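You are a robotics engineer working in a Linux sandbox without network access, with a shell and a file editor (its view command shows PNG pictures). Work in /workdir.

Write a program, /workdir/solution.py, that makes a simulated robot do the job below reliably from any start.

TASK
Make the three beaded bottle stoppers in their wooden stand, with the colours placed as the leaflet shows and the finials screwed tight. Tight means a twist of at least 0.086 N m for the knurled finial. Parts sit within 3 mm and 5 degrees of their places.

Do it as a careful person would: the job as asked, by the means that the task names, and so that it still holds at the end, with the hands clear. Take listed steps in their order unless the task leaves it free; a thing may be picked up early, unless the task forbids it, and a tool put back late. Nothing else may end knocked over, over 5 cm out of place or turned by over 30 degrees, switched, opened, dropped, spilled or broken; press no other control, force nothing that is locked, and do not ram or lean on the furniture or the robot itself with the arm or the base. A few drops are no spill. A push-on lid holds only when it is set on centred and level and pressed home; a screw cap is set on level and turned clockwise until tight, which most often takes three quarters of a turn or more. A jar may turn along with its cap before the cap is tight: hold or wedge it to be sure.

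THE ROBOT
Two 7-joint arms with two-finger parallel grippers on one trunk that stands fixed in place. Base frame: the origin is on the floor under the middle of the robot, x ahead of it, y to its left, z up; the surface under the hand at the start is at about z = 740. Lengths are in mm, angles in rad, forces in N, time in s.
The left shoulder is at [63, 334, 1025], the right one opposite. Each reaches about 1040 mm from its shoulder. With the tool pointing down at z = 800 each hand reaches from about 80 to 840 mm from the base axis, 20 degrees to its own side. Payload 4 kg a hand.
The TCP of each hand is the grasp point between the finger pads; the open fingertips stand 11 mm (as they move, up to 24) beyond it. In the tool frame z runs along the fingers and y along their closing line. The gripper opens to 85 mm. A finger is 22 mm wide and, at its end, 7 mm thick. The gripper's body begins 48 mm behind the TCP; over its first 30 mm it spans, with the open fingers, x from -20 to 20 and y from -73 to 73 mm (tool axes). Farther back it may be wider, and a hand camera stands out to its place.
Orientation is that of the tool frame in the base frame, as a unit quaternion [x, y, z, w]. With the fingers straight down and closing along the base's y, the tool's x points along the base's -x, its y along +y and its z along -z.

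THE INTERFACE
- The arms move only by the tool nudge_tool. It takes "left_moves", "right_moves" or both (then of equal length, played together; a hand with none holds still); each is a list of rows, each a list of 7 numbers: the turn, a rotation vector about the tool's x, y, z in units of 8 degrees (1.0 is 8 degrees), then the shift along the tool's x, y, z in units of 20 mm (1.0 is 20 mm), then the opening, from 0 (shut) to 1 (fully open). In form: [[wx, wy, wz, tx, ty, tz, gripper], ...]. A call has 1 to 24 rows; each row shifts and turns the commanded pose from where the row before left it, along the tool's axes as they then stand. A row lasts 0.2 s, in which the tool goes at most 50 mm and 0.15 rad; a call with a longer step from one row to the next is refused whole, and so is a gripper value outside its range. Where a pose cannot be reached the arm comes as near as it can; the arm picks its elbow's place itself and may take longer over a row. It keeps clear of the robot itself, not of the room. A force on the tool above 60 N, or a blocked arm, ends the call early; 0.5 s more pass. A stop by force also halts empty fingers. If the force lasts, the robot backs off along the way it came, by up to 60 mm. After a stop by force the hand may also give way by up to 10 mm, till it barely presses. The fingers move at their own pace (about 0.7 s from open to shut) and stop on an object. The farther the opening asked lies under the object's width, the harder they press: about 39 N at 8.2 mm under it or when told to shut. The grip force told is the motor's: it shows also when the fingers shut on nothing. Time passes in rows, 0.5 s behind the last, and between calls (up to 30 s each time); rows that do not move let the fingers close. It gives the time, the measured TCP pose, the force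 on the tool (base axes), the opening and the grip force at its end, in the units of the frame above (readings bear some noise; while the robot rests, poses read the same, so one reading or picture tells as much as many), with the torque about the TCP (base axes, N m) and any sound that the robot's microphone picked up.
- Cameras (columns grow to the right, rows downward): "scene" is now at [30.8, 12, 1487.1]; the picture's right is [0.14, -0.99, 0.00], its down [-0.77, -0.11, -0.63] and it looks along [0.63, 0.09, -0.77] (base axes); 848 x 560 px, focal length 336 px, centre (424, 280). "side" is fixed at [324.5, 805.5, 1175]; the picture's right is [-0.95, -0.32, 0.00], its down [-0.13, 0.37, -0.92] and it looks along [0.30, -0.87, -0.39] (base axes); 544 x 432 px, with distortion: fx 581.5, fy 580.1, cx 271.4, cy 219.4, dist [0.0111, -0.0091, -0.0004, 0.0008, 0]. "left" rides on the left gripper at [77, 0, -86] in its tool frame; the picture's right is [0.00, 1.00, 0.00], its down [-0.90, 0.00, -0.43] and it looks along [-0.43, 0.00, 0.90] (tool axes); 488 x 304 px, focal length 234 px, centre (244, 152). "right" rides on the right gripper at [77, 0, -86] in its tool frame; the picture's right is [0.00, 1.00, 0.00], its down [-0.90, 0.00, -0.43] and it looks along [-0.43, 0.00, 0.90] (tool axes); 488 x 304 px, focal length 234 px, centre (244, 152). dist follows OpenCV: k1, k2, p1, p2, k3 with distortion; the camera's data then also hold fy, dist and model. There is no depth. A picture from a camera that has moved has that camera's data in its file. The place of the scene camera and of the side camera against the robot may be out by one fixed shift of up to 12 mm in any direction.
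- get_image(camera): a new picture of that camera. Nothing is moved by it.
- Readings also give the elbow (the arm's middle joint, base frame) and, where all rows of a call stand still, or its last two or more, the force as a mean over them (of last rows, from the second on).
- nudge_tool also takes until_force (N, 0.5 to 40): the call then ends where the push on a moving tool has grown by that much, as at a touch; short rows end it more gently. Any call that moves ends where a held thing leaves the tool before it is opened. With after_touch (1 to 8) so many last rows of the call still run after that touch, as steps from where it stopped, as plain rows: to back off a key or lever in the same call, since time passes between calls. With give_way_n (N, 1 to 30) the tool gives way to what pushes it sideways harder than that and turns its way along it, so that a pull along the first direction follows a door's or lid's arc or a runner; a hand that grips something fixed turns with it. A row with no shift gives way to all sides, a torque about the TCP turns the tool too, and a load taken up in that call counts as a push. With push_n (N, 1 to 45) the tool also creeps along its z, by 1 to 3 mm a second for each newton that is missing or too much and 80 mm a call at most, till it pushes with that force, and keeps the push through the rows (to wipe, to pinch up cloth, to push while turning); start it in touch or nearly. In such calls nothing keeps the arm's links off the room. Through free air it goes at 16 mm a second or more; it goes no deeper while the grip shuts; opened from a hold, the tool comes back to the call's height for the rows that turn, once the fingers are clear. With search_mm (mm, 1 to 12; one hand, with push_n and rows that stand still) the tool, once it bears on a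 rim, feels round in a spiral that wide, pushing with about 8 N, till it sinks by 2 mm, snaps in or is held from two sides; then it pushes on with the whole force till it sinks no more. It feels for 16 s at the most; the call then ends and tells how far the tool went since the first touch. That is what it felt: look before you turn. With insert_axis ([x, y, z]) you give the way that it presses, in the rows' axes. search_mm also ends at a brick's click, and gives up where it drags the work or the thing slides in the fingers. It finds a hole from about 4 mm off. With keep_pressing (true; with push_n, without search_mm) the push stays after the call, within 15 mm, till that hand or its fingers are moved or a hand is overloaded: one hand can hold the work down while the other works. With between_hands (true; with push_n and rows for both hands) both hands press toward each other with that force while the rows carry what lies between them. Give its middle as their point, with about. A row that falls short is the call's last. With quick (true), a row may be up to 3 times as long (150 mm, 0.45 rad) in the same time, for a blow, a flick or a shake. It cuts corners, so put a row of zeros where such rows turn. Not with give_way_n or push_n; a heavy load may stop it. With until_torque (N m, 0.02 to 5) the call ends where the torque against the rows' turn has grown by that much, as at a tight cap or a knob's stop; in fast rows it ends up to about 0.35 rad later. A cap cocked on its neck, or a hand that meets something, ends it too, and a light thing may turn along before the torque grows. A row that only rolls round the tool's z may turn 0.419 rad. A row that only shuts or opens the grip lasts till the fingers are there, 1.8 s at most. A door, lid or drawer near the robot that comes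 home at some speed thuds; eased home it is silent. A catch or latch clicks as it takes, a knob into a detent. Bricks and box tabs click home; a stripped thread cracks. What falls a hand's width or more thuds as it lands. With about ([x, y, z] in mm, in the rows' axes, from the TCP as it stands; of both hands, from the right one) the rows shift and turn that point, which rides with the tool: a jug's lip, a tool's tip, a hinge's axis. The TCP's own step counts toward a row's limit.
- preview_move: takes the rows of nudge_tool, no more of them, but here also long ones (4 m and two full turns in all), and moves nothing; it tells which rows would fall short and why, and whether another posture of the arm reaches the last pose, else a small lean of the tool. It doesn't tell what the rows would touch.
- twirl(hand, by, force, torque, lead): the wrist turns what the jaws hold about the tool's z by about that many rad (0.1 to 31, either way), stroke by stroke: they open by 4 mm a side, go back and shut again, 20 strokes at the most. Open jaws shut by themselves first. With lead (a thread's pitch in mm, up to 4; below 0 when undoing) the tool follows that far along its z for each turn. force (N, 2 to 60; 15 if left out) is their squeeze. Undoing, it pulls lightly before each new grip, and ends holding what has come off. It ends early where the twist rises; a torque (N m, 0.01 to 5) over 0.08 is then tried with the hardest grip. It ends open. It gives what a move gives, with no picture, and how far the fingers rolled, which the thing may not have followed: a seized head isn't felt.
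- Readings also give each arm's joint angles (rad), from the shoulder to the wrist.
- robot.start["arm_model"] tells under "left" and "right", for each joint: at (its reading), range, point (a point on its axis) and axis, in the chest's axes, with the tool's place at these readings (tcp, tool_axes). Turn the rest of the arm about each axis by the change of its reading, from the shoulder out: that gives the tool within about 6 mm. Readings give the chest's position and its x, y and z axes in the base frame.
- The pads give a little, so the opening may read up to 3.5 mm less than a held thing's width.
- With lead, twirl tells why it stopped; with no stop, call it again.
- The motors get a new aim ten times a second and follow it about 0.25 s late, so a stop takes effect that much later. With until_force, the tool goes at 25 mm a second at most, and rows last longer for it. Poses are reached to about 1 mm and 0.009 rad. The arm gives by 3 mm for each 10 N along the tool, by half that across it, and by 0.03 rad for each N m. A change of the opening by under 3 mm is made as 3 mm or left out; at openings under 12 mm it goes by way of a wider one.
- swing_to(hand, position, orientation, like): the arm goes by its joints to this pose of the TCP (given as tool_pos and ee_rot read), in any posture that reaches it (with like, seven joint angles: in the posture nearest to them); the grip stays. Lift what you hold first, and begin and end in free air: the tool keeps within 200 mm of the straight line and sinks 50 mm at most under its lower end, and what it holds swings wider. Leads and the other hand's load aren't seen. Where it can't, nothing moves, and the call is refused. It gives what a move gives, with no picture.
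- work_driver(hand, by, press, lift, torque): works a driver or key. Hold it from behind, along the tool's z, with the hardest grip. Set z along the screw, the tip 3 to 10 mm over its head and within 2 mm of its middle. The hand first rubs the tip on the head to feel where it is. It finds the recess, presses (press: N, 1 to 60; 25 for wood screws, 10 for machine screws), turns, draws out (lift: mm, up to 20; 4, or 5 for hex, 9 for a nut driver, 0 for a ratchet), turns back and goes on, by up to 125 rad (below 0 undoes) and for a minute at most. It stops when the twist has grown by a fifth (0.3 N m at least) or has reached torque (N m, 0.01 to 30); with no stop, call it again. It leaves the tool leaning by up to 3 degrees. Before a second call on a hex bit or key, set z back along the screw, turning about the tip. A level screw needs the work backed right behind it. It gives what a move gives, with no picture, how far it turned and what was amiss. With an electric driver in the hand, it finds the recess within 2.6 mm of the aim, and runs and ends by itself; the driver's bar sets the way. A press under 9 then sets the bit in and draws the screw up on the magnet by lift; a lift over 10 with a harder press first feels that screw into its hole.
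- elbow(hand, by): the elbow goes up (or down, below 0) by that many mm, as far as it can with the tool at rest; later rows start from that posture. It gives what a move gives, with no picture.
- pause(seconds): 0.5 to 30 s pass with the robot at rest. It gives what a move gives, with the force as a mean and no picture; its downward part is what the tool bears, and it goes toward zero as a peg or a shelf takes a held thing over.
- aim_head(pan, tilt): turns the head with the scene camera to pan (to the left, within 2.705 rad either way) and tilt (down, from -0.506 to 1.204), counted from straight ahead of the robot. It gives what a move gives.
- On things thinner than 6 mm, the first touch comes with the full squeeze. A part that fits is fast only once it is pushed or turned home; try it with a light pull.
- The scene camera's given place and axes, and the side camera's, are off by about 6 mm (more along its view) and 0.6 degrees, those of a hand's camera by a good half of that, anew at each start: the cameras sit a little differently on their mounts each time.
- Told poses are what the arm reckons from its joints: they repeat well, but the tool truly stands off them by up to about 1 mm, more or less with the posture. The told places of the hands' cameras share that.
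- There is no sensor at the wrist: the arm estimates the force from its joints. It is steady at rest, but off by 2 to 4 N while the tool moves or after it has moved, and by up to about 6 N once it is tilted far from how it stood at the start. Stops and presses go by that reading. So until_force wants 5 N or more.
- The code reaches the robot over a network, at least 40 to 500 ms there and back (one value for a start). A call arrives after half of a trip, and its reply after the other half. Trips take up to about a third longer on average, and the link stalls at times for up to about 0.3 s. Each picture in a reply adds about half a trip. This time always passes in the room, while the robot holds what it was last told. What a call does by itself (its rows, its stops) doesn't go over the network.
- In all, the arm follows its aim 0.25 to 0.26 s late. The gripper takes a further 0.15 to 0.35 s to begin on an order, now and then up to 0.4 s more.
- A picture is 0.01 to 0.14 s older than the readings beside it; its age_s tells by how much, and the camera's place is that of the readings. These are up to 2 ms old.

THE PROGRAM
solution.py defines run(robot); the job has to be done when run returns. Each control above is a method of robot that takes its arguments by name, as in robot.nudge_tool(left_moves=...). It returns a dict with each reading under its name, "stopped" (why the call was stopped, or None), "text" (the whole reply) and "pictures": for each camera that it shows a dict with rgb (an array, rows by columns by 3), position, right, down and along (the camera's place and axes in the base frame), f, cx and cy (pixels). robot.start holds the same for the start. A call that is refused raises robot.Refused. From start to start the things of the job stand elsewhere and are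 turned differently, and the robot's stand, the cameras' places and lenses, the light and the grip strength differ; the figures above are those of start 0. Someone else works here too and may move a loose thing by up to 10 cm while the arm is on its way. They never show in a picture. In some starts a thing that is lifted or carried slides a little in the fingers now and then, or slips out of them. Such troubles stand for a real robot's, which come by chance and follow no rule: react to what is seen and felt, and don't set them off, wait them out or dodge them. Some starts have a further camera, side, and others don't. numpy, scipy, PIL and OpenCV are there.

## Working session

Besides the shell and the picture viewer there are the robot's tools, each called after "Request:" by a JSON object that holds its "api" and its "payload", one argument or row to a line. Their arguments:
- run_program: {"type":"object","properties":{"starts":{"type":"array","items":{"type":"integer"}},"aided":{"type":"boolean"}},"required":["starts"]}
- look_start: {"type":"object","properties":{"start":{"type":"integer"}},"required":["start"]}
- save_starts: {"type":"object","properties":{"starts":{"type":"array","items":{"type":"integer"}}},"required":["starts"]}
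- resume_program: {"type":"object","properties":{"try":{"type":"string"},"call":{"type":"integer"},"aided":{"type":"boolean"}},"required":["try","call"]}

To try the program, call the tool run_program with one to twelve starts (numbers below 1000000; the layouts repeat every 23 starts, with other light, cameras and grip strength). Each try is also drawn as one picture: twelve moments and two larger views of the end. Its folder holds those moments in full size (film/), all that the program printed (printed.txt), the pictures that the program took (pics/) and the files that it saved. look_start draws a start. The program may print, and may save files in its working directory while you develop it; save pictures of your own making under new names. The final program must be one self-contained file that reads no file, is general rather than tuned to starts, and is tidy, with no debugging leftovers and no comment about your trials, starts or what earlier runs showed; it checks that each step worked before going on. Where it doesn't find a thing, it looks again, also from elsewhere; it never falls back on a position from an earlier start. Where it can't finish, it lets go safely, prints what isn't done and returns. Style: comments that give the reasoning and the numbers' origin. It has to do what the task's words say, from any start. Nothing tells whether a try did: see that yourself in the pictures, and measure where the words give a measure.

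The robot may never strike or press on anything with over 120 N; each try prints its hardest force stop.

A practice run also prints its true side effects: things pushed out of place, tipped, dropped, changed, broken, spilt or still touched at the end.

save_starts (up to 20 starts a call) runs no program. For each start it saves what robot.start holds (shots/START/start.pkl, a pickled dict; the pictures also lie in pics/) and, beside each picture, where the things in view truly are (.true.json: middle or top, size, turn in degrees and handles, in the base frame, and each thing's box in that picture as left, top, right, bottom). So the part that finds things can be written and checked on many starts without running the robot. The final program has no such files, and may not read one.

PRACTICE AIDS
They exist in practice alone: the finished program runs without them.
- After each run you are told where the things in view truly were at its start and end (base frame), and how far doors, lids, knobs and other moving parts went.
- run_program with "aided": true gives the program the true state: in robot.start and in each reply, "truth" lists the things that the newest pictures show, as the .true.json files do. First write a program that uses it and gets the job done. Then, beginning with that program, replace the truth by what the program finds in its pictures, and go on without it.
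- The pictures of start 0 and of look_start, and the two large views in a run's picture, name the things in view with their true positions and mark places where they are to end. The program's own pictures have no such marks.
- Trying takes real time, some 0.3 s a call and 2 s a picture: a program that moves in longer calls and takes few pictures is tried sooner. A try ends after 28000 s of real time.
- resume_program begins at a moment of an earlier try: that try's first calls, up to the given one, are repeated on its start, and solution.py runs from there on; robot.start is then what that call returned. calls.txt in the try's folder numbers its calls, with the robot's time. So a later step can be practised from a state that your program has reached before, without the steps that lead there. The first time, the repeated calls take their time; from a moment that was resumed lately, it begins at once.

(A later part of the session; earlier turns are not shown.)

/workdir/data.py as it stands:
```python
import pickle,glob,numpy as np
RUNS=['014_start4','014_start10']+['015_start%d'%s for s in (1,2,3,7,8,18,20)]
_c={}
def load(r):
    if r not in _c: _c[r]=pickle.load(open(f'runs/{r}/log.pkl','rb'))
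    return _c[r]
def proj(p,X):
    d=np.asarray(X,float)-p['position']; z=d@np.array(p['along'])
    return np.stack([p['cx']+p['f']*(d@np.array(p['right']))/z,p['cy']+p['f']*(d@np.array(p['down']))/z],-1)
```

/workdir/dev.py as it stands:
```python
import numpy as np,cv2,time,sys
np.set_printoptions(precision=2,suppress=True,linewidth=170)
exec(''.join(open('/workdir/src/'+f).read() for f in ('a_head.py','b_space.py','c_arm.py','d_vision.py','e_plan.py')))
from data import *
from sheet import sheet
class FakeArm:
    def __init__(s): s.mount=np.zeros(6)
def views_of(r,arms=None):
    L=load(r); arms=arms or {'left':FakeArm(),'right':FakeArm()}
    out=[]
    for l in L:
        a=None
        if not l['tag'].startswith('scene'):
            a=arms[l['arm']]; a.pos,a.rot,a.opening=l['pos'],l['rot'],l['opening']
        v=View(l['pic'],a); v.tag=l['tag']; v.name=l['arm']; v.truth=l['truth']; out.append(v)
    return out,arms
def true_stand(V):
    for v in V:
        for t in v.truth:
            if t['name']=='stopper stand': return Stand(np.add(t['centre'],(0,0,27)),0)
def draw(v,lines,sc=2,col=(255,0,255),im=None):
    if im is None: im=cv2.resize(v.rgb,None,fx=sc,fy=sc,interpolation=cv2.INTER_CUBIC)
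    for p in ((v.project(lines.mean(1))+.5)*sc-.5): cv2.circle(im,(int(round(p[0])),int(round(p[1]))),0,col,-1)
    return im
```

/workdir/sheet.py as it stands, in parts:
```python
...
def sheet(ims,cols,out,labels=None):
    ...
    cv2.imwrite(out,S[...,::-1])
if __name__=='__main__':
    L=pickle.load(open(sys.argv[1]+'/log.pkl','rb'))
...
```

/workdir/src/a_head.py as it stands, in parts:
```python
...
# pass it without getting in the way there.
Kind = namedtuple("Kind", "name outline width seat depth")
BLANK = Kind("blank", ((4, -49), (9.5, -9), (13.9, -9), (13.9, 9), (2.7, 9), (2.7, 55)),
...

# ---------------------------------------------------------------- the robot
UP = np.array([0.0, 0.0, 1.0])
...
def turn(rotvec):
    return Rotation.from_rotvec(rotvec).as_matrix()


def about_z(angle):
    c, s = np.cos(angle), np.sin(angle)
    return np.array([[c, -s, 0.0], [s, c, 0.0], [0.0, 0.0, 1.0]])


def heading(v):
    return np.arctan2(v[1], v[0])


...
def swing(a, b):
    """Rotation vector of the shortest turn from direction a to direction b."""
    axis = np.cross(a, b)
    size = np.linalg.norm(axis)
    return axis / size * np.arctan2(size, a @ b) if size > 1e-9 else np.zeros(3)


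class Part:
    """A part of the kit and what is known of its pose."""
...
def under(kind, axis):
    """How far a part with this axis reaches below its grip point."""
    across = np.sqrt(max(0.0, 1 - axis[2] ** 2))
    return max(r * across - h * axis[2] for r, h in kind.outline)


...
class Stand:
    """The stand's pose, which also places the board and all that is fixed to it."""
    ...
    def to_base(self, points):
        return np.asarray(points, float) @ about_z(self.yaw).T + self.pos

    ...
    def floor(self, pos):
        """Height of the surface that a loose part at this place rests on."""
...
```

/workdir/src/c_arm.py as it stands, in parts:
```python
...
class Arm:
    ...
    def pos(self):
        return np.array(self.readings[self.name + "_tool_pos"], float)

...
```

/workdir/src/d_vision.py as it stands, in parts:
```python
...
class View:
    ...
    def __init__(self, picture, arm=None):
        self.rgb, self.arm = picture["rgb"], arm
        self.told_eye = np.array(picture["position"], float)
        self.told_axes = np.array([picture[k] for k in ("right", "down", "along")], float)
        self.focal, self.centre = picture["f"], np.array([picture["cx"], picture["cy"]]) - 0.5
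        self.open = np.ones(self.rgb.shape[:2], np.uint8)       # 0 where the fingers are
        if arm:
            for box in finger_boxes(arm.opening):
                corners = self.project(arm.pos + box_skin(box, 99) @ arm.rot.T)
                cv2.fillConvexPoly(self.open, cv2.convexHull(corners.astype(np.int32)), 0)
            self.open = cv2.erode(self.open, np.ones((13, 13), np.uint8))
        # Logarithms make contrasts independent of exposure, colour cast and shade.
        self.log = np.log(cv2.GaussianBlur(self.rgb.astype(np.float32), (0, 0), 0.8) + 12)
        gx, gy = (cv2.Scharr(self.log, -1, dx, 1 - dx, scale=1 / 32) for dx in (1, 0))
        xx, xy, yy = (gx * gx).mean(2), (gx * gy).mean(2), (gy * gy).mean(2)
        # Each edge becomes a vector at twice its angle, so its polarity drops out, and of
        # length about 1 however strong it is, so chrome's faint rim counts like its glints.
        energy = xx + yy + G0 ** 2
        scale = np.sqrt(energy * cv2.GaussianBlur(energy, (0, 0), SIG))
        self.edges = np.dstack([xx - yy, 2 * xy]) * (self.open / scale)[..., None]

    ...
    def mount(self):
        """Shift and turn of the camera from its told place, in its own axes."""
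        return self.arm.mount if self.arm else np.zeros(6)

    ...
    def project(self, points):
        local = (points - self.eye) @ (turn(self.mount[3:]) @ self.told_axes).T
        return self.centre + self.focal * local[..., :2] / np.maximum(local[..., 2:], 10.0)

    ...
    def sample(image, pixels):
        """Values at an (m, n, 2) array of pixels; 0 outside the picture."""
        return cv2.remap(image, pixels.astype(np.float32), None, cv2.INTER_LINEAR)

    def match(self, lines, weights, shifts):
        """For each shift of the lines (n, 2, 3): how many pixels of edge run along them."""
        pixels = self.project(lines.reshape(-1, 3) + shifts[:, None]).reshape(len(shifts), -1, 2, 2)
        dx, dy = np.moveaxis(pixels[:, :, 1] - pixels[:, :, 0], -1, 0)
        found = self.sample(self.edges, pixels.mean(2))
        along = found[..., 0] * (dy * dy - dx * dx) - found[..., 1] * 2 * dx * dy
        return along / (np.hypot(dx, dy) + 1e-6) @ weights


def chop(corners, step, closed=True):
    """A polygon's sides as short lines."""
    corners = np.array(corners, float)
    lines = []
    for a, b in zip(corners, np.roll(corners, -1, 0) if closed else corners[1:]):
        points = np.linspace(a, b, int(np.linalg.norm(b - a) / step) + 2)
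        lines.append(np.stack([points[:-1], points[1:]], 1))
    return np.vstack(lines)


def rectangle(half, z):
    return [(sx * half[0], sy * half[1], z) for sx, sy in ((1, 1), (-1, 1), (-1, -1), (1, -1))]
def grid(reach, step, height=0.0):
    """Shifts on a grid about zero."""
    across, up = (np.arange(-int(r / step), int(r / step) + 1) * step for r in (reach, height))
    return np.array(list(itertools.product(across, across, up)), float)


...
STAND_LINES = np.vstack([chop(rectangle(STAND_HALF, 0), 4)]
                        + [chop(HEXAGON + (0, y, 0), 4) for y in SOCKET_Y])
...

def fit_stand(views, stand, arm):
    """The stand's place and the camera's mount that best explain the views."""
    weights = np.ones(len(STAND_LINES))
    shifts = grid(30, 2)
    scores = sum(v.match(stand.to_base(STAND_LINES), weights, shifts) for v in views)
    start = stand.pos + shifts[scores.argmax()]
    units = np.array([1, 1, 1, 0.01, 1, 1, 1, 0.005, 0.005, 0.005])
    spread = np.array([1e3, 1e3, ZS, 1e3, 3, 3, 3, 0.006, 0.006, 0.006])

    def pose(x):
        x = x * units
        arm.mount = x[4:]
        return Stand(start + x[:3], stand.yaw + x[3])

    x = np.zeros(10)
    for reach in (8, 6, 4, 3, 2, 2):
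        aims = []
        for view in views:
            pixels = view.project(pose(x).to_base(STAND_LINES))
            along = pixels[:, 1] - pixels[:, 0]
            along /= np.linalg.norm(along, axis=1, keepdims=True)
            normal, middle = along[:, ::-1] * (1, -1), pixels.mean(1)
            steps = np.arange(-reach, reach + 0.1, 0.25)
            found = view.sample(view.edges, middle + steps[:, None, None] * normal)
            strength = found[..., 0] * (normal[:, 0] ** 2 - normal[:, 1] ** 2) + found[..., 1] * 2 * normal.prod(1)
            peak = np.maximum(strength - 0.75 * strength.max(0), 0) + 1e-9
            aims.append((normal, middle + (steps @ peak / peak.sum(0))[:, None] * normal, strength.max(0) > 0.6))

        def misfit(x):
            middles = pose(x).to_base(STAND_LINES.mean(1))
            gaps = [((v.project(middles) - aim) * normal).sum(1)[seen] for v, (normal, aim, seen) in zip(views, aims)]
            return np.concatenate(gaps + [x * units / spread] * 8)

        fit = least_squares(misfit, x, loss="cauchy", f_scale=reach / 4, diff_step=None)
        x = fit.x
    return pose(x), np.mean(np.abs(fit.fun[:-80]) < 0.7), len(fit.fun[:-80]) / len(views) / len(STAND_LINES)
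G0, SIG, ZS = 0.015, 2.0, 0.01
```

View /workdir/v/a.png

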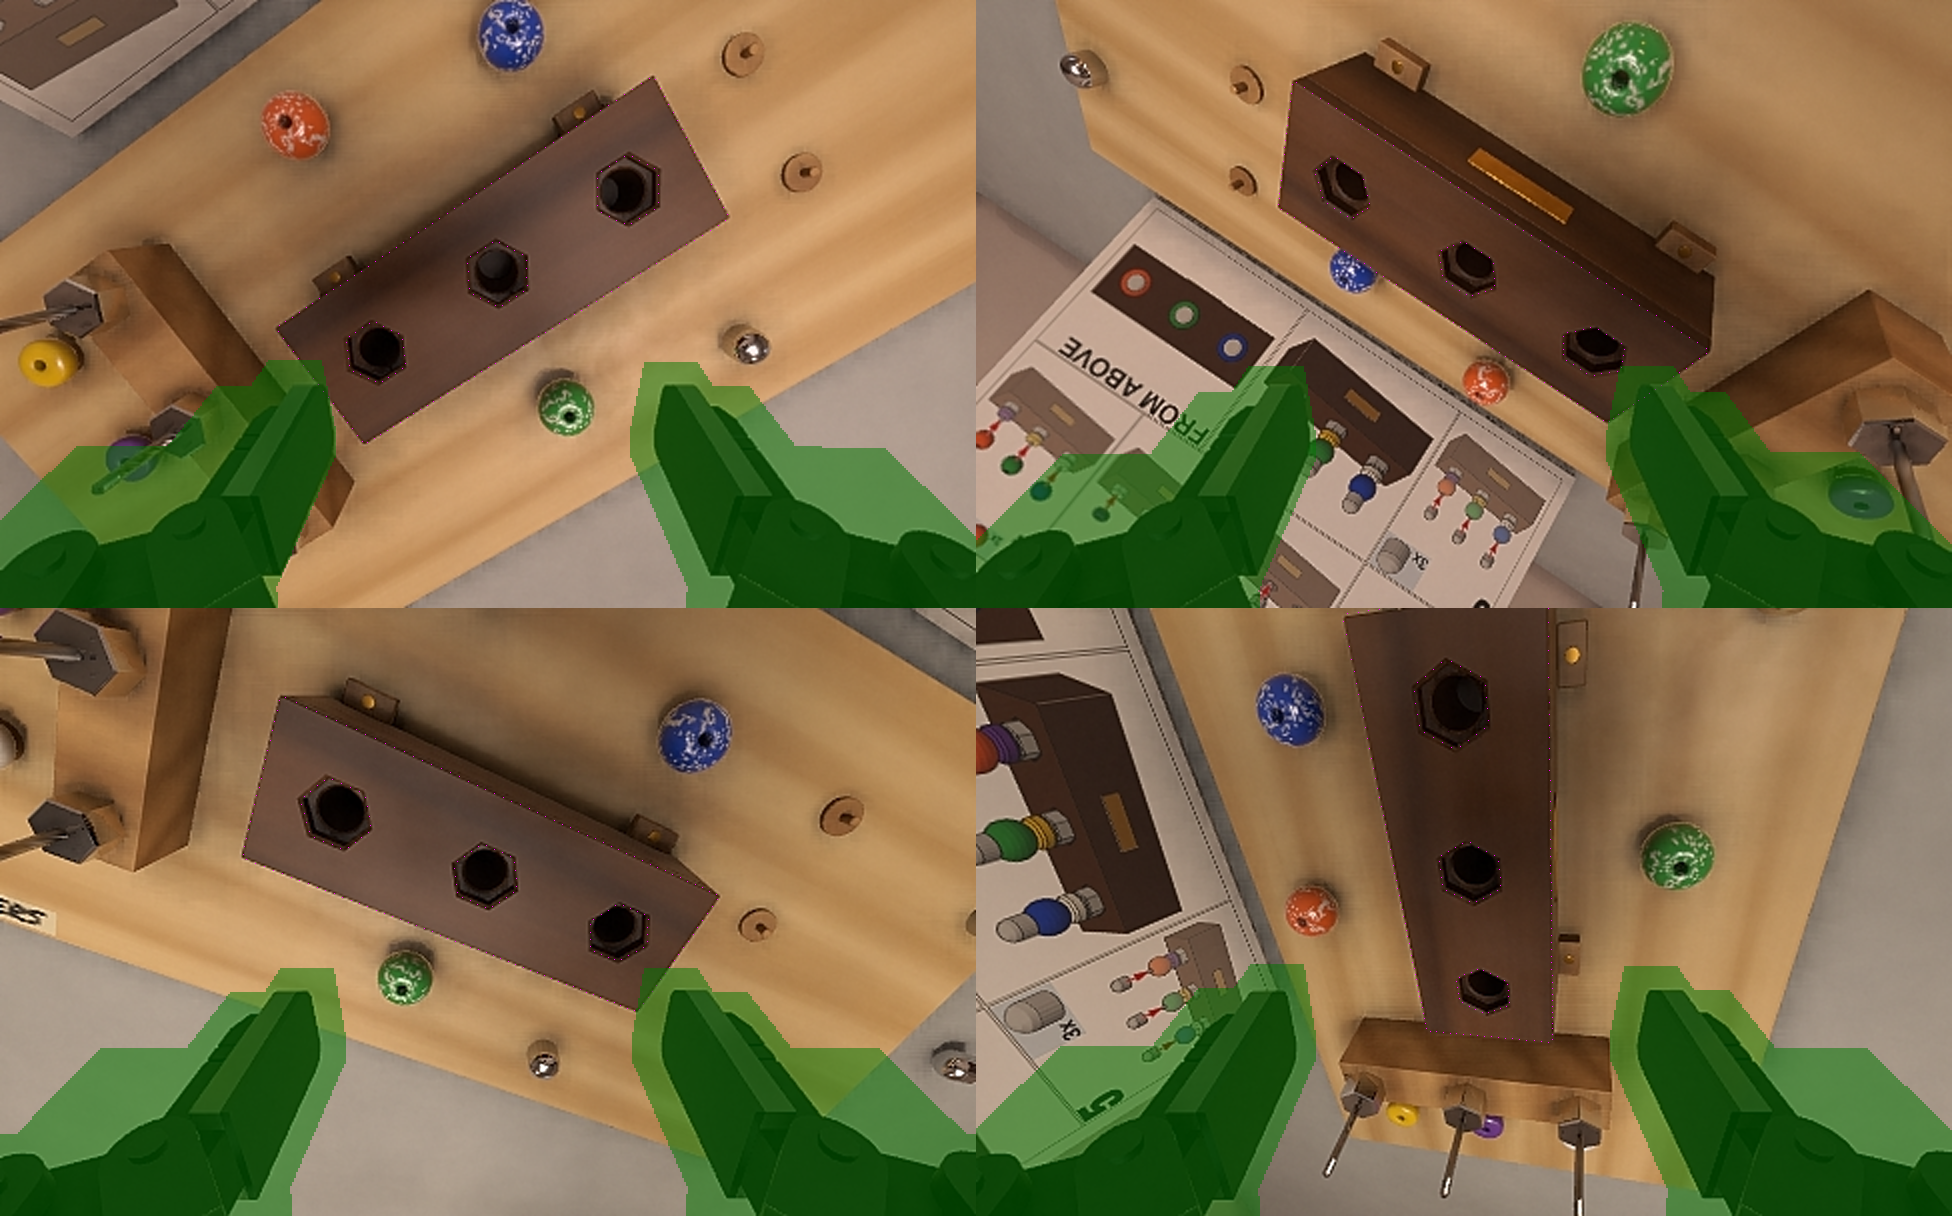

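```bash
cd /workdir && python - <<'E'
s=open('src/d_vision.py').read()
i=s.index('def fit_stand')
s=s[:i]+'''def fit_stand(views, stand, arm):
    """Finds the stand's place and the camera's mount that best explain the views.
    Returns the stand and the share of its outline that then lies on an edge."""
    shifts = grid(36, 2)
    scores = sum(v.match(stand.to_base(STAND_LINES), np.ones(len(STAND_LINES)), shifts) for v in views)
    start = stand.pos + shifts[scores.argmax()]
    # The unknowns, in units of their likely size: the stand's x, y and yaw, then the mount.
    sizes = np.array([20, 20, 0.05, 3, 3, 3, 0.006, 0.006, 0.006])

    def pose(x):
        arm.mount = (x * sizes)[3:]
        return Stand(start + (x * sizes)[:3] * (1, 1, 0), stand.yaw + x[2] * sizes[2])

    def gaps(x, aims):
        middles = pose(x).to_base(STAND_LINES.mean(1))
        return np.concatenate([((view.project(middles) - aim) * normal).sum(1)[seen]
                               for view, (normal, aim, seen) in zip(views, aims)])

    x = np.zeros(9)
    for reach in (8, 6, 4, 3, 2, 2):
        aims = [view.nearest_edges(pose(x).to_base(STAND_LINES), reach) for view in views]
        # The arctangent mutes stray edges; a view's points err together, so each counts little.
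        x = least_squares(lambda x: np.append(np.arctan(gaps(x, aims) * 3 / reach) * reach / 6, x), x).x
    return pose(x), np.sum(abs(gaps(x, aims)) < 1) / (len(views) * len(STAND_LINES))


@lru_cache(maxsize=None)
def mesh(kind):
    """A part's surface as lines (n, 2, 3), the normals of the two faces at each
    line (n, 2, 3), and how plainly each shows when it is not on the silhouette."""
    corners = np.array(((0, kind.outline[0][1]),) + kind.outline + ((0, kind.outline[-1][1]),), float)
    r, h = np.vstack([corners[:1], chop(corners, 2.5, closed=False)[:, 1]]).T[..., None]
    angles = np.arange(25) * np.pi / 12
    if kind is BLANK:
        r = np.where(r > 13.8, 12 / np.cos((angles + np.pi / 6) % (np.pi / 3) - np.pi / 6), r)
    points = np.stack(np.broadcast_arrays(r * np.cos(angles), r * np.sin(angles), h), -1)
    faces = np.cross(points[1:, 1:] - points[:-1, :-1], points[1:, :-1] - points[:-1, 1:])
    faces /= np.linalg.norm(faces, axis=2, keepdims=True)
    round_lines = np.stack([points[1:-1, :-1], points[1:-1, 1:]], 2), np.stack([faces[:-1], faces[1:]], 2)
    long_lines = np.stack([points[:-1, :-1], points[1:, :-1]], 2), np.stack([faces, np.roll(faces, 1, 1)], 2)
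    lines, normals = (np.vstack([a.reshape(-1, 2, 3), b.reshape(-1, 2, 3)])
                      for a, b in zip(round_lines, long_lines))
    plain = 1.0 * ((normals[:, 0] * normals[:, 1]).sum(1) < np.cos(np.radians(40)))
    if kind is FINIAL:                      # the knurl streaks the reflections along the axis
        plain[abs(normals[..., 2]).max(1) < 0.01] = KN
    for radius, height in kind.holes:
        ring = chop([about_z(a) @ (radius, 0, height) for a in angles[:-1:2]], 9)
        lines, plain = np.vstack([lines, ring]), np.append(plain, [HW] * len(ring))
        normals = np.vstack([normals, np.tile(UP * np.sign(height), (len(ring), 2, 1))])
    return lines, normals, plain


def outline(part, eye):
    """The lines of a part that show from this eye, and their weights."""
    lines, normals, plain = mesh(part.kind)
    rot = turn(swing(UP, part.axis) if part.axis[2] > -0.999 else (np.pi, 0, 0)) @ about_z(part.spin)
    facing = np.einsum("nfk,nk->nf", normals, (eye - part.pos) @ rot - lines.mean(1)) > 0
    weights = np.where(facing[:, 0] != facing[:, 1], 1.0, plain * facing[:, 0])
    return part.pos + lines[weights > 0] @ rot.T, weights[weights > 0]
G0, SIG, KN, HW = 0.015, 2.0, 0.2, 2.0
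'''
s=s.replace('''        return along / (np.hypot(dx, dy) + 1e-6) @ weights
''','''        return along / (np.hypot(dx, dy) + 1e-6) @ weights

    def nearest_edges(self, lines, reach):
        """For each line: its normal, the strongest edge within reach pixels along
        that, and whether there is one."""
        pixels = self.project(lines)
        normal = (pixels[:, 1] - pixels[:, 0])[:, ::-1] * (1, -1)
        normal /= np.linalg.norm(normal, axis=1, keepdims=True)
        steps = np.arange(-reach, reach + 0.1, 0.25)
        found = self.sample(self.edges, pixels.mean(1) + steps[:, None, None] * normal)
        strength = found[..., 0] * (normal[:, 0] ** 2 - normal[:, 1] ** 2) + found[..., 1] * 2 * normal.prod(1)
        peak = np.maximum(strength - 0.75 * strength.max(0), 0) + 1e-9
        return normal, pixels.mean(1) + (steps @ peak / peak.sum(0))[:, None] * normal, strength.max(0) > 0.6
''')
s=s.replace("np.ones((13, 13), np.uint8)","np.ones((17, 17), np.uint8)")
open('src/d_vision.py','w').write(s)
s=open('src/a_head.py').read()
i=s.index('Kind = namedtuple'); j=s.index('# ---------------------------------------------------------------- the robot')
s=s[:i]+'''Kind = namedtuple("Kind", "name outline holes width seat depth")
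BLANK = Kind("blank", ((4, -49), (9.5, -9), (13.9, -9), (13.9, 9), (2.7, 9), (2.7, 55)),
             (), 24.0, 1.0, -0.5)
DISC = Kind("disc", ((8.0, -6), (11.3, -4.6), (13.0, -2.3), (13.5, 0), (13.0, 2.3), (11.3, 4.6), (8.0, 6)),
            ((3.2, -6), (3.2, 6)), 26.8, 16.0, 5.0)
SWIRL = Kind("swirl", ((4.0, -13), (9.5, -11), (13.3, -8), (15.7, -4.2), (16.5, 0),
                       (15.7, 4.2), (13.3, 8), (9.5, 11), (4.0, 13)),
             ((3.2, -13), (3.2, 13)), 32.8, 35.0, 9.0)
FINIAL = Kind("finial", ((10.4, -10), (10.4, 3), (9.2, 3), (8.5, 5.7), (6.5, 8), (3.5, 9.5), (1.0, 10)),
              ((3.2, -10),), 20.8, 58.0, 7.5)

'''+s[j:]
open('src/a_head.py','w').write(s)
E
cat >> dev.py <<'E'
KINDS={'blank':BLANK,'disc':DISC,'swirl':SWIRL,'finial':FINIAL}
def calibrated(r):
    V,arms=views_of(r); ts=true_stand(V); st={}
    for n,a in arms.items():
        st[n],q=fit_stand([v for v in V if v.tag in('calib','survey') and v.name==n],ts,a)
    return V,arms,ts,st
def groups(V):
    G={}
    for v in V:
        if v.tag.startswith('look'): G.setdefault(v.tag,[]).append(v)
    for tag,vs in G.items():
        c=np.array(tag.split('[')[1][:-1].split(),float); k=[k for k in KINDS if k in tag][0]
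        ts=[min([t for t in v.truth if k in t['name']] or [dict(centre=[0,0,0])],key=lambda t:np.linalg.norm(t['centre']-c)) for v in vs]
        if all(np.linalg.norm(t['centre']-c)<4 for t in ts): yield KINDS[k],ts[0],vs
def crop(v,part,size=60,sc=4,show=True):
    u=v.project(part.pos); u0=np.round(u).astype(int)-size//2
    im=cv2.getRectSubPix(v.rgb,(size,size),tuple(map(float,u0+(size-1)/2)))
    im=cv2.resize(im,None,fx=sc,fy=sc,interpolation=cv2.INTER_CUBIC)
    if show:
        L,w=outline(part,v.eye)
        for p,ww in zip((v.project(L.mean(1))-u0+.5)*sc-.5,w):
            if ww>.5: cv2.circle(im,(int(round(p[0])),int(round(p[1]))),1,(0,255,255),-1)
    return im
E
cat > x2.py <<'E'
from dev import *
ims=[];lab=[]
for r in RUNS:
    V,arms,ts,st=calibrated(r)
    print(r,[(n,s.pos[:2]-ts.pos[:2],round(np.degrees(s.yaw),2)) for n,s in st.items()])
    for kind,t,vs in groups(V):
        if kind is not FINIAL: continue
        c=np.array(t['centre'],float); res=[]
        axes=[UP,-UP]+[about_z(a)@(1,0,0) for a in np.radians(np.arange(0,360,10))]
        sh=grid(6,.75)
        for ax in axes:
            p=Part(kind,(c[0],c[1],ts.floor(c)+under(kind,ax)),ax)
            sc=sum(v.match(*outline(p,v.eye),sh) for v in vs)/len(vs)
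            res.append((sc.max(),p.pos+sh[sc.argmax()],ax))
        b=max(res,key=lambda x:x[0]); other=max([x[0] for x in res if x[2]@b[2]<.75])
        print('   ',t['tilt'],t['yaw'],'->',b[1]-c,b[2][2],round(np.degrees(heading(b[2]))),'score',round(b[0]),'other',round(other))
        if r in ('015_start1','014_start10','015_start18'):
            ims+=[crop(v,Part(kind,b[1],b[2])) for v in vs]
sheet(ims,8,'v/a.png')
E
python x2.py
```

```text
014_start4 [('left', array([ 0.18, -0.5 ]), np.float64(0.17)), ('right', array([-1.15,  0.28]), np.float64(-0.08))]
    90 -74.0 -> [-0.75  0.   -1.  ] -1.0 -180 score 100 other 92
    0 29.0 -> [0.   0.75 0.  ] 1.0 0 score 141 other 106
    0 138.0 -> [-0.75  0.75  0.  ] 1.0 0 score 156 other 112
014_start10 [('left', array([-1.83,  1.32]), np.float64(0.18)), ('right', array([ 0.81, -0.6 ]), np.float64(0.02))]
    0 -37.0 -> [ 0.75 -0.75  0.  ] 1.0 0 score 192 other 127
    180 -145.0 -> [ 1.5  -0.75  0.  ] -1.0 -180 score 269 other 122
    0 112.0 -> [0.75 0.   0.  ] 1.0 0 score 218 other 120
015_start1 [('left', array([-1.61, -0.04]), np.float64(0.16)), ('right', array([0.28, 0.21]), np.float64(0.09))]
    90 9.0 -> [ 0.75  0.   -0.6 ] 0.0 100 score 138 other 129
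    0 172.0 -> [0.   0.75 0.  ] 1.0 0 score 200 other 107
    0 -121.0 -> [0.75 0.75 0.  ] 1.0 0 score 183 other 98
015_start2 [('left', array([ 1.27, -0.23]), np.float64(0.1)), ('right', array([-0.84,  0.35]), np.float64(-0.06))]
    0 -86.0 -> [-0.75  0.75  0.  ] 1.0 0 score 183 other 105
    90 0.0 -> [0.  0.  0.4] 0.0 90 score 123 other 122
    0 66.0 -> [-1.5   0.75  0.  ] 1.0 0 score 171 other 107
015_start3 [('left', array([-0.06, -0.96]), np.float64(0.04)), ('right', array([-0.78, -0.09]), np.float64(-0.09))]
    90 -90.0 -> [ 0.   -0.75  0.  ] -1.0 -180 score 116 other 112
    0 93.0 -> [-0.75  0.    0.  ] 1.0 0 score 177 other 109
    0 -79.0 -> [-0.75  0.    0.  ] 1.0 0 score 165 other 115
015_start7 [('left', array([-1.6 ,  0.08]), np.float64(0.15)), ('right', array([0.43, 0.96]), np.float64(0.01))]
    0 -162.0 -> [-1.5  0.   0. ] 1.0 0 score 183 other 98
    90 -91.0 -> [0.75 0.75 0.4 ] 0.0 180 score 131 other 121
    0 159.0 -> [0.75 0.75 0.  ] 1.0 0 score 162 other 129
015_start8 [('left', array([-0.1 ,  1.14]), np.float64(0.09)), ('right', array([ 0.06, -0.05]), np.float64(0.08))]
    90 0.0 -> [0.  0.  0.4] 0.0 90 score 109 other 109
    0 43.0 -> [0.75 0.75 0.  ] 1.0 0 score 149 other 112
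    0 -178.0 -> [0. 0. 0.] 1.0 0 score 177 other 108
015_start18 [('left', array([-0.62, -1.1 ]), np.float64(0.07)), ('right', array([-0.59,  0.52]), np.float64(-0.02))]
    0 2.0 -> [0.   0.75 0.  ] 1.0 0 score 169 other 107
    0 -47.0 -> [-0.75  0.75  0.  ] 1.0 0 score 172 other 110
015_start20 [('left', array([-0.82, -1.21]), np.float64(0.22)), ('right', array([-1.2 ,  1.72]), np.float64(-0.22))]
    90 176.0 -> [-0.75  2.25  0.4 ] 0.0 90 score 126 other 115
    0 121.0 -> [-0.75  2.25  0.  ] 1.0 0 score 172 other 103
    0 -76.0 -> [-0.75  3.    0.  ] 1.0 0 score 173 other 119
```

View /workdir/v/a.png

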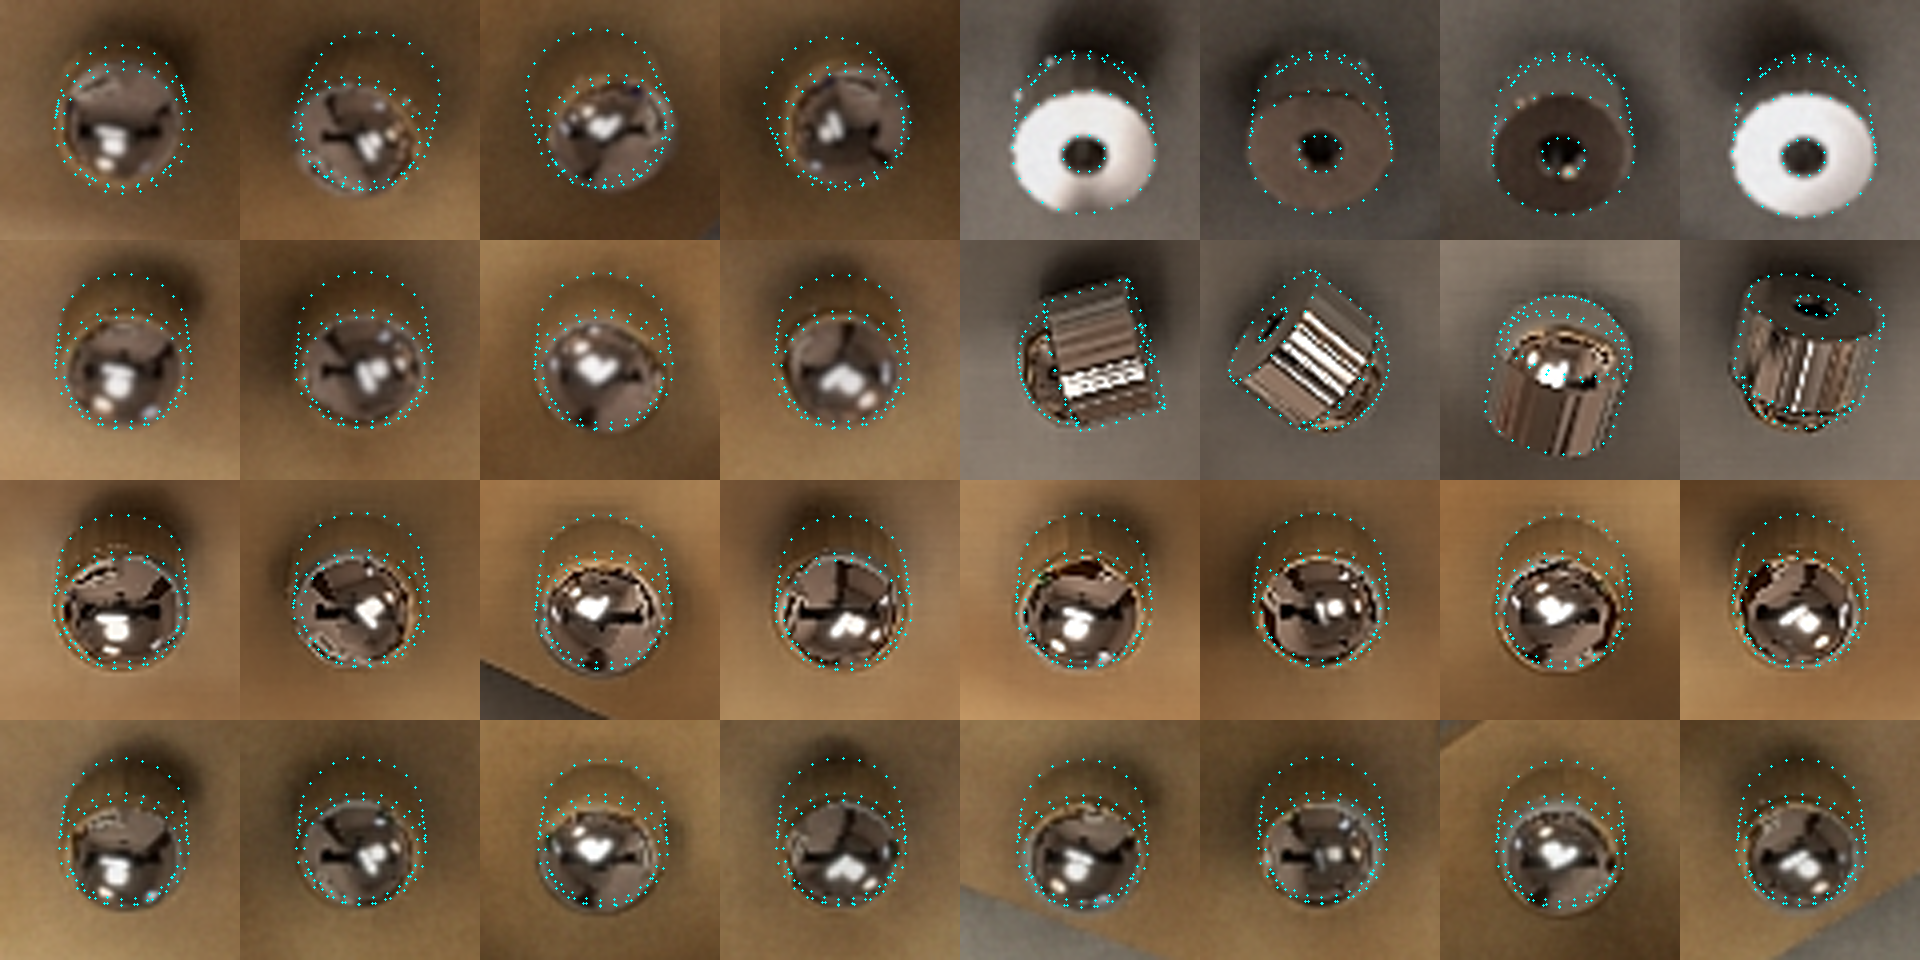

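```bash
cd /workdir && cat > x3.py <<'E'
from dev import *
import pickle
# feature dump for finial hypotheses
def feats(v,p,sh):
    lines,normals,plain=mesh(p.kind)
    rot=turn(swing(UP,p.axis) if p.axis[2]>-.999 else (np.pi,0,0))
    m=lines.mean(1); toeye=(v.eye-p.pos)@rot-m
    fac=np.einsum("nfk,nk->nf",normals,toeye)>0
    sil=fac[:,0]!=fac[:,1]; vis=fac[:,0]&fac[:,1]
    r=np.hypot(m[:,0],m[:,1]); h=m[:,2]; ring=abs(lines[:,0,2]-lines[:,1,2])<1e-6
    ring&=abs(np.hypot(*lines[:,0,:2].T)-np.hypot(*lines[:,1,:2].T))<1e-6
    hole=plain==HW
    sets=dict(silcyl=sil&~ring&(r>10)&(h<3),sildome=sil&(h>3.01),base=(sil|vis)&ring&(r>10)&(h<-9.9),
      sh_out=(sil|vis)&ring&(r>10)&(abs(h-3)<.01),knurl=vis&~ring&(r>10)&(h<3),hole=vis&hole,
      face=vis&ring&(h<-9.9)&(r>4.5)&(r<8.8),dome=vis&ring&(h>4),holein=vis&ring&(h<-9.9)&(r<2.5))
    W=p.pos+lines@rot.T; out={}
    for k,s in sets.items():
        if not s.any(): out[k]=np.zeros((len(sh),4)); continue
        px=v.project(W[s].reshape(-1,3)+sh[:,None]).reshape(len(sh),-1,2,2)
        dx,dy=np.moveaxis(px[:,:,1]-px[:,:,0],-1,0); L=np.hypot(dx,dy)+1e-6
        f=v.sample(v.edges,px.mean(2)); lum=v.sample(v.log.mean(2),px.mean(2))
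        c=abs((normals[s][:,0]*toeye[s]).sum(1))/np.linalg.norm(toeye[s],axis=1) if k in('knurl','face','dome','holein','hole') else 1
        out[k]=np.stack([((f[...,0]*(dy*dy-dx*dx)-f[...,1]*2*dx*dy)/L*c).sum(1),(np.hypot(f[...,0],f[...,1])*L*c).sum(1),(L*c).sum(1),(lum*L).sum(1)/L.sum(1)],1)
    o=out
    dark=np.clip(o['face'][:,3]-o['holein'][:,3],-.5,.5)*o['holein'][:,2]
    return np.stack([o['silcyl'][:,0],o['sildome'][:,0],o['base'][:,0],o['sh_out'][:,0],o['knurl'][:,0],o['hole'][:,0],o['face'][:,1],o['face'][:,2],o['dome'][:,1],o['dome'][:,2],dark],1)
D=[]
for r in RUNS:
    V,arms,ts,st=calibrated(r)
    for kind,t,vs in groups(V):
        if kind is not FINIAL: continue
        c=np.array(t['centre'],float)+(st[vs[0].name].pos-ts.pos)
        axes=[UP,-UP]+[about_z(a)@(1,0,0) for a in np.radians(np.arange(0,360,10))]
        sh=grid(7,1.)
        F=np.array([[feats(v,Part(kind,(c[0],c[1],ts.floor(c)+under(kind,ax)),ax),sh) for v in vs] for ax in axes],np.float32)
        if t['tilt']==0: tr=UP
        elif t['tilt']==180: tr=-UP
        else: tr=about_z(np.radians(t['yaw']+(-90 if r[9:] in('4','3','7','20') else 90)))@(1,0,0)
        D.append((r,t,tr,np.array(axes),sh,F))
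pickle.dump(D,open('v/feat.pkl','wb'))
E
time python x3.py; cat > x4.py <<'E'
import pickle,numpy as np,itertools
from scipy.optimize import minimize
from scipy.special import logsumexp
np.set_printoptions(precision=2,suppress=True,linewidth=170)
D=pickle.load(open('v/feat.pkl','rb'))
names='silcyl sildome base shoulder knurl hole facemag facelen domemag domelen dark'.split()
def report(w):
    for r,t,tr,axes,sh,F in D:
        s=F.mean(1)@w; good=axes@tr>.9; near=axes@tr>.75
        b=np.unravel_index(s.argmax(),s.shape)
        if t['tilt'] or s[good].max()-s[~near].max()<25: 
            worst=min((F[:,list(c)].mean(1)@w)[good].max()-(F[:,list(c)].mean(1)@w)[~near].max() for c in itertools.combinations(range(4),3))
            print(r,t['tilt'],'best %.0f margin %.0f worst3 %.0f'%(s[good].max(),s[good].max()-s[~near].max(),worst),sh[b[1]],axes[b[0]]@tr, 'rival',axes[~near][s[~near].max(1).argmax()]@tr)
def loss(w,lam):
    L=0;G=0
    for r,t,tr,axes,sh,F in D:
        good=(axes@tr>.98)[:,None]&(np.linalg.norm(sh,axis=1)<1.5)[None]
        f=F.mean(1); s=f@w/8; k=3 if t['tilt'] else 1
        a=logsumexp(s+ 3*(axes@tr<.75)[:,None]);b=logsumexp(s[good]);L+=k*(a-b)
        G=G+k*(np.einsum('as,ask->k',np.exp(s+3*(axes@tr<.75)[:,None]-a),f)-np.exp(s[good]-b)@f[good])/8
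    return L+lam*w@w,G+2*lam*w
if __name__=='__main__':
    w=minimize(loss,np.zeros(11),args=(1.,),jac=True).x
    print(dict(zip(names,w.round(2)))); report(w)
    for w in ([1,1,1,1,.4,2,0,0,0,0,0],[1,1,1,1,.6,2,-.5,0,0,0,0],[1,1,1,1,.6,2,-1,.2,0,0,0]):
        print(w); report(np.array(w))
E
python x4.py
```

```text
{'silcyl': np.float64(1.0), 'sildome': np.float64(2.07), 'base': np.float64(2.2), 'shoulder': np.float64(1.11), 'knurl': np.float64(1.28), 'hole': np.float64(0.42), 'facemag': np.float64(-0.46), 'facelen': np.float64(0.45), 'domemag': np.float64(0.1), 'domelen': np.float64(0.25), 'dark': np.float64(0.23)}
014_start4 90 best 200 margin 57 worst3 40 [0. 0. 0.] 0.9975640502598243 rival -0.9975640502598243
014_start10 180 best 380 margin 189 worst3 143 [1. 0. 0.] 1.0 rival -1.0
015_start1 90 best 277 margin 57 worst3 53 [1. 0. 0.] 0.9998476951563913 rival -0.9998476951563913
015_start2 90 best 241 margin 46 worst3 35 [ 0. -1.  0.] 1.0 rival -1.0
015_start3 90 best 246 margin 67 worst3 53 [0. 0. 0.] 1.0 rival 0.0
015_start7 90 best 259 margin 47 worst3 39 [0. 0. 0.] 0.9998476951563913 rival -0.9998476951563913
015_start8 90 best 240 margin 37 worst3 26 [0. 0. 0.] 1.0 rival -1.0
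015_start20 90 best 215 margin 15 worst3 -4 [-1.  1.  0.] 0.9975640502598242 rival -0.9975640502598242
[1, 1, 1, 1, 0.4, 2, 0, 0, 0, 0, 0]
014_start4 90 best 84 margin 17 worst3 4 [0. 0. 0.] 0.9975640502598243 rival -0.9975640502598243
014_start4 0 best 87 margin 16 worst3 1 [1. 0. 0.] 1.0 rival -1.0
014_start10 180 best 216 margin 136 worst3 101 [1. 0. 0.] 1.0 rival -1.0
015_start1 90 best 131 margin 19 worst3 18 [1. 0. 0.] 0.9998476951563913 rival -0.9998476951563913
015_start2 90 best 117 margin 25 worst3 21 [ 0. -1.  0.] 1.0 rival -1.0
015_start3 90 best 109 margin 17 worst3 12 [0. 0. 0.] 1.0 rival -1.0
015_start7 90 best 120 margin 8 worst3 3 [0. 0. 0.] 0.9998476951563913 rival -0.9998476951563913
015_start7 0 best 107 margin 12 worst3 7 [0. 0. 0.] 1.0 rival -1.0
015_start8 90 best 112 margin 16 worst3 13 [0. 0. 0.] 1.0 rival -1.0
015_start8 0 best 96 margin 18 worst3 14 [1. 1. 0.] 1.0 rival -1.0
015_start18 0 best 102 margin 23 worst3 7 [0. 1. 0.] 1.0 rival -1.0
015_start20 90 best 101 margin 7 worst3 5 [0. 1. 0.] 0.9975640502598242 rival -0.9975640502598242
[1, 1, 1, 1, 0.6, 2, -0.5, 0, 0, 0, 0]
014_start4 90 best 91 margin 29 worst3 17 [0. 0. 0.] 0.9975640502598243 rival -0.9975640502598243
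014_start10 180 best 196 margin 116 worst3 79 [1. 0. 0.] 1.0 rival 0.0
015_start1 90 best 137 margin 18 worst3 12 [1. 0. 0.] 0.9998476951563913 rival -0.9998476951563913
015_start2 90 best 125 margin 29 worst3 23 [ 0. -1.  0.] 1.0 rival -1.0
015_start3 90 best 117 margin 21 worst3 14 [0. 0. 0.] 1.0 rival -1.0
015_start7 90 best 127 margin 12 worst3 3 [0. 0. 0.] 0.9998476951563913 rival -0.9998476951563913
015_start8 90 best 120 margin 14 worst3 8 [0. 0. 0.] 1.0 rival -1.0
015_start8 0 best 95 margin 20 worst3 16 [1. 1. 0.] 1.0 rival 0.0
015_start20 90 best 106 margin 5 worst3 3 [0. 1. 0.] 0.9975640502598242 rival -0.9975640502598242
[1, 1, 1, 1, 0.6, 2, -1, 0.2, 0, 0, 0]
014_start4 90 best 91 margin 33 worst3 19 [0. 0. 0.] 0.9975640502598243 rival -0.9975640502598243
014_start10 180 best 203 margin 123 worst3 83 [1. 0. 0.] 1.0 rival -1.0
015_start1 90 best 136 margin 20 worst3 11 [1. 0. 0.] 0.9998476951563913 rival -0.9998476951563913
015_start2 90 best 124 margin 31 worst3 24 [ 0. -1.  0.] 1.0 rival -1.0
015_start3 90 best 116 margin 22 worst3 13 [0. 0. 0.] 1.0 rival -1.0
015_start7 90 best 125 margin 14 worst3 3 [0. 0. 0.] 0.9998476951563913 rival -0.9998476951563913
015_start8 90 best 119 margin 15 worst3 7 [0. 0. 0.] 1.0 rival -1.0
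015_start8 0 best 95 margin 22 worst3 17 [1. 1. 0.] 1.0 rival 0.0
015_start20 90 best 105 margin 5 worst3 4 [0. 1. 0.] 0.9975640502598242 rival -0.9975640502598242
real	2m24.609s
user	2m27.631s
sys	0m1.074s
```

```bash
cd /workdir && python - <<'E'
from x4 import *
for w in ([1,2,2,1,1.3,.5,0,0,0,0,0],[1.5,1.5,1.5,1.5,1.3,1.5,0,0,0,0,0],[1,2,2,1,1.3,1,-.5,.3,0,0,1],[1,2,2,1,1.3,1,0,0,.3,0,1],[1,2,2,1,1.3,1,0,0,0,0,4]):
    print(w); report(np.array(w))
# per-view feature difference true - flipped
w=np.array([1,2,2,1,1.3,.5,0,0,0,0,0])
print(names)
for r,t,tr,axes,sh,F in D:
    if t['tilt']!=90: continue
    s=F.mean(1)@w
    def best(m):
        ss=np.where(m[:,None],s,-1e9); a,b=np.unravel_index(ss.argmax(),s.shape); return F[a,:,b].mean(0)
    print(r,best(axes@tr>.9)-best(axes@tr<-.9))
E
```

```text
[1, 2, 2, 1, 1.3, 0.5, 0, 0, 0, 0, 0]
014_start4 90 best 160 margin 40 worst3 19 [0. 0. 0.] 0.9975640502598243 rival -0.9975640502598243
014_start4 0 best 122 margin 10 worst3 -5 [2. 0. 0.] 1.0 rival -1.0
014_start4 0 best 136 margin 23 worst3 11 [1. 0. 0.] 1.0 rival 0.0
014_start10 0 best 159 margin 12 worst3 2 [0. 0. 0.] 1.0 rival 0.0
014_start10 180 best 311 margin 164 worst3 143 [1. 0. 0.] 1.0 rival 0.0
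015_start1 90 best 240 margin 56 worst3 51 [1. 0. 0.] 0.9998476951563913 rival -0.9998476951563913
015_start2 90 best 205 margin 37 worst3 24 [ 0. -1.  0.] 1.0 rival -1.0
015_start3 90 best 212 margin 66 worst3 44 [0. 0. 0.] 1.0 rival -1.0
015_start7 90 best 222 margin 37 worst3 35 [0. 0. 0.] 0.9998476951563913 rival -0.9998476951563913
015_start7 0 best 146 margin 12 worst3 1 [0. 0. 0.] 1.0 rival -1.0
015_start8 90 best 211 margin 38 worst3 32 [0. 0. 0.] 1.0 rival -1.0
015_start8 0 best 126 margin -3 worst3 -7 [0. 1. 0.] 0.0 rival 0.0
015_start20 90 best 184 margin 18 worst3 0 [-1.  1.  0.] 0.9975640502598242 rival -0.9975640502598242
[1.5, 1.5, 1.5, 1.5, 1.3, 1.5, 0, 0, 0, 0, 0]
014_start4 90 best 152 margin 24 worst3 1 [0. 0. 0.] 0.9975640502598243 rival -0.9975640502598243
014_start10 180 best 285 margin 155 worst3 122 [1. 0. 0.] 1.0 rival 0.0
015_start1 90 best 230 margin 26 worst3 23 [1. 0. 0.] 0.9998476951563913 rival -0.9998476951563913
015_start2 90 best 209 margin 30 worst3 21 [ 0. -1.  0.] 1.0 rival -1.0
015_start3 90 best 200 margin 25 worst3 21 [0. 0. 0.] 1.0 rival -1.0
015_start7 90 best 214 margin 9 worst3 -2 [0. 0. 0.] 0.9998476951563913 rival -0.9998476951563913
015_start7 0 best 156 margin 24 worst3 18 [0. 0. 0.] 1.0 rival -1.0
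015_start8 90 best 211 margin 22 worst3 19 [0. 0. 0.] 1.0 rival -1.0
015_start8 0 best 141 margin 13 worst3 9 [1. 1. 0.] 1.0 rival 0.0
015_start20 90 best 185 margin 9 worst3 3 [1. 0. 0.] 0.9945218953682733 rival -0.9975640502598242
[1, 2, 2, 1, 1.3, 1, -0.5, 0.3, 0, 0, 1]
014_start4 90 best 160 margin 42 worst3 23 [0. 0. 0.] 0.9975640502598243 rival -0.9975640502598243
014_start4 0 best 122 margin 15 worst3 1 [2. 0. 0.] 1.0 rival -1.0
014_start4 0 best 136 margin 23 worst3 9 [1. 0. 0.] 1.0 rival 0.0
014_start10 0 best 159 margin 12 worst3 2 [0. 0. 0.] 1.0 rival 0.0
014_start10 180 best 350 margin 203 worst3 176 [1. 0. 0.] 1.0 rival 0.0
015_start1 90 best 244 margin 60 worst3 55 [1. 0. 0.] 0.9998476951563913 rival -0.9998476951563913
015_start2 90 best 207 margin 39 worst3 26 [ 0. -1.  0.] 1.0 rival -1.0
015_start3 90 best 211 margin 66 worst3 44 [0. 0. 0.] 1.0 rival -1.0
015_start7 90 best 221 margin 38 worst3 36 [0. 0. 0.] 0.9998476951563913 rival -0.9998476951563913
015_start7 0 best 146 margin 15 worst3 9 [0. 0. 0.] 1.0 rival -1.0
015_start8 90 best 214 margin 41 worst3 36 [0. 0. 0.] 1.0 rival -1.0
015_start8 0 best 126 margin -3 worst3 -7 [0. 1. 0.] 0.0 rival 0.0
015_start20 90 best 188 margin 21 worst3 5 [-1.  1.  0.] 0.9975640502598242 rival -0.9975640502598242
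[1, 2, 2, 1, 1.3, 1, 0, 0, 0.3, 0, 1]
014_start4 90 best 183 margin 56 worst3 35 [0. 0. 0.] 0.9975640502598243 rival -0.9975640502598243
014_start10 180 best 332 margin 170 worst3 138 [1. 0. 0.] 1.0 rival 0.0
015_start1 90 best 257 margin 54 worst3 50 [1. 0. 0.] 0.9998476951563913 rival -0.9998476951563913
015_start2 90 best 224 margin 42 worst3 30 [ 0. -1.  0.] 1.0 rival -1.0
015_start3 90 best 229 margin 70 worst3 50 [0. 0. 0.] 1.0 rival -1.0
015_start7 90 best 241 margin 41 worst3 35 [0. 0. 0.] 0.9998476951563913 rival -0.9998476951563913
015_start8 90 best 226 margin 36 worst3 26 [0. 0. 0.] 1.0 rival -1.0
015_start8 0 best 165 margin 21 worst3 14 [1. 1. 0.] 1.0 rival 0.0
015_start20 90 best 199 margin 17 worst3 -2 [-1.  1.  0.] 0.9975640502598242 rival -0.9975640502598242
[1, 2, 2, 1, 1.3, 1, 0, 0, 0, 0, 4]
014_start4 90 best 160 margin 42 worst3 23 [0. 0. 0.] 0.9975640502598243 rival -0.9975640502598243
014_start4 0 best 122 margin 13 worst3 -1 [2. 0. 0.] 1.0 rival -1.0
014_start4 0 best 136 margin 23 worst3 8 [1. 0. 0.] 1.0 rival 0.0
014_start10 0 best 159 margin 13 worst3 3 [0. 0. 0.] 1.0 rival 0.0
014_start10 180 best 355 margin 209 worst3 185 [1. 0. 0.] 1.0 rival 0.0
015_start1 90 best 247 margin 60 worst3 55 [1. 0. 0.] 0.9998476951563913 rival -0.9998476951563913
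015_start2 90 best 207 margin 38 worst3 25 [ 0. -1.  0.] 1.0 rival -1.0
015_start3 90 best 212 margin 66 worst3 44 [0. 0. 0.] 1.0 rival -1.0
015_start7 90 best 222 margin 40 worst3 38 [0. 0. 0.] 0.9998476951563913 rival -0.9998476951563913
015_start7 0 best 146 margin 14 worst3 9 [0. 0. 0.] 1.0 rival -1.0
015_start8 90 best 216 margin 42 worst3 37 [0. 0. 0.] 1.0 rival -1.0
015_start8 0 best 126 margin -4 worst3 -7 [0. 1. 0.] 0.0 rival 0.0
015_start18 0 best 145 margin 21 worst3 18 [1. 0. 0.] 1.0 rival -1.0
015_start20 90 best 191 margin 23 worst3 7 [-1.  1.  0.] 0.9975640502598242 rival -0.9975640502598242
['silcyl', 'sildome', 'base', 'shoulder', 'knurl', 'hole', 'facemag', 'facelen', 'domemag', 'domelen', 'dark']
014_start4 [  2.92  21.9    2.85 -12.69   0.19   0.99 -23.18 -35.53  50.46  66.14   0.31]
015_start1 [ -0.37  13.83  25.54 -22.97  -0.02   1.49   1.19   9.02 -12.47 -22.3    0.7 ]
015_start2 [ -1.05   9.61  10.82   5.39  -7.22   1.78  -9.05 -10.28  14.85  19.07   0.11]
015_start3 [  0.    15.49  33.62 -33.62   0.61   0.87  -6.63 -10.23  11.85  18.74  -0.09]
015_start7 [  8.03   4.71  31.3  -29.02 -10.47   0.02  -9.65 -15.    10.62  26.32   0.64]
015_start8 [  0.    16.1    7.8  -11.28   0.93   1.51   3.95  11.34 -12.06 -19.82   0.76]
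015_start20 [ -8.95   1.28  10.95  -9.93   8.69   2.16   3.32   9.93 -12.08 -23.02   1.1 ]
```

```bash
cd /workdir && cat > x5.py <<'E'
from dev import *
ims=[]
for r in ('015_start20','015_start3','015_start8','015_start2'):
    V,arms,ts,st=calibrated(r)
    for kind,t,vs in groups(V):
        if kind is not FINIAL or t['tilt']!=90: continue
        c=np.array(t['centre'],float)+(st[vs[0].name].pos-ts.pos); c[2]=750.4
        tr=about_z(np.radians(t['yaw']+(-90 if r[9:] in('4','3','7','20') else 90)))@(1,0,0)
        ims+=[crop(v,Part(kind,c,tr),show=s) for s in (True,False) for v in vs]
sheet(ims,8,'v/a.png')
E
python x5.py
```

```text
(no output)
```

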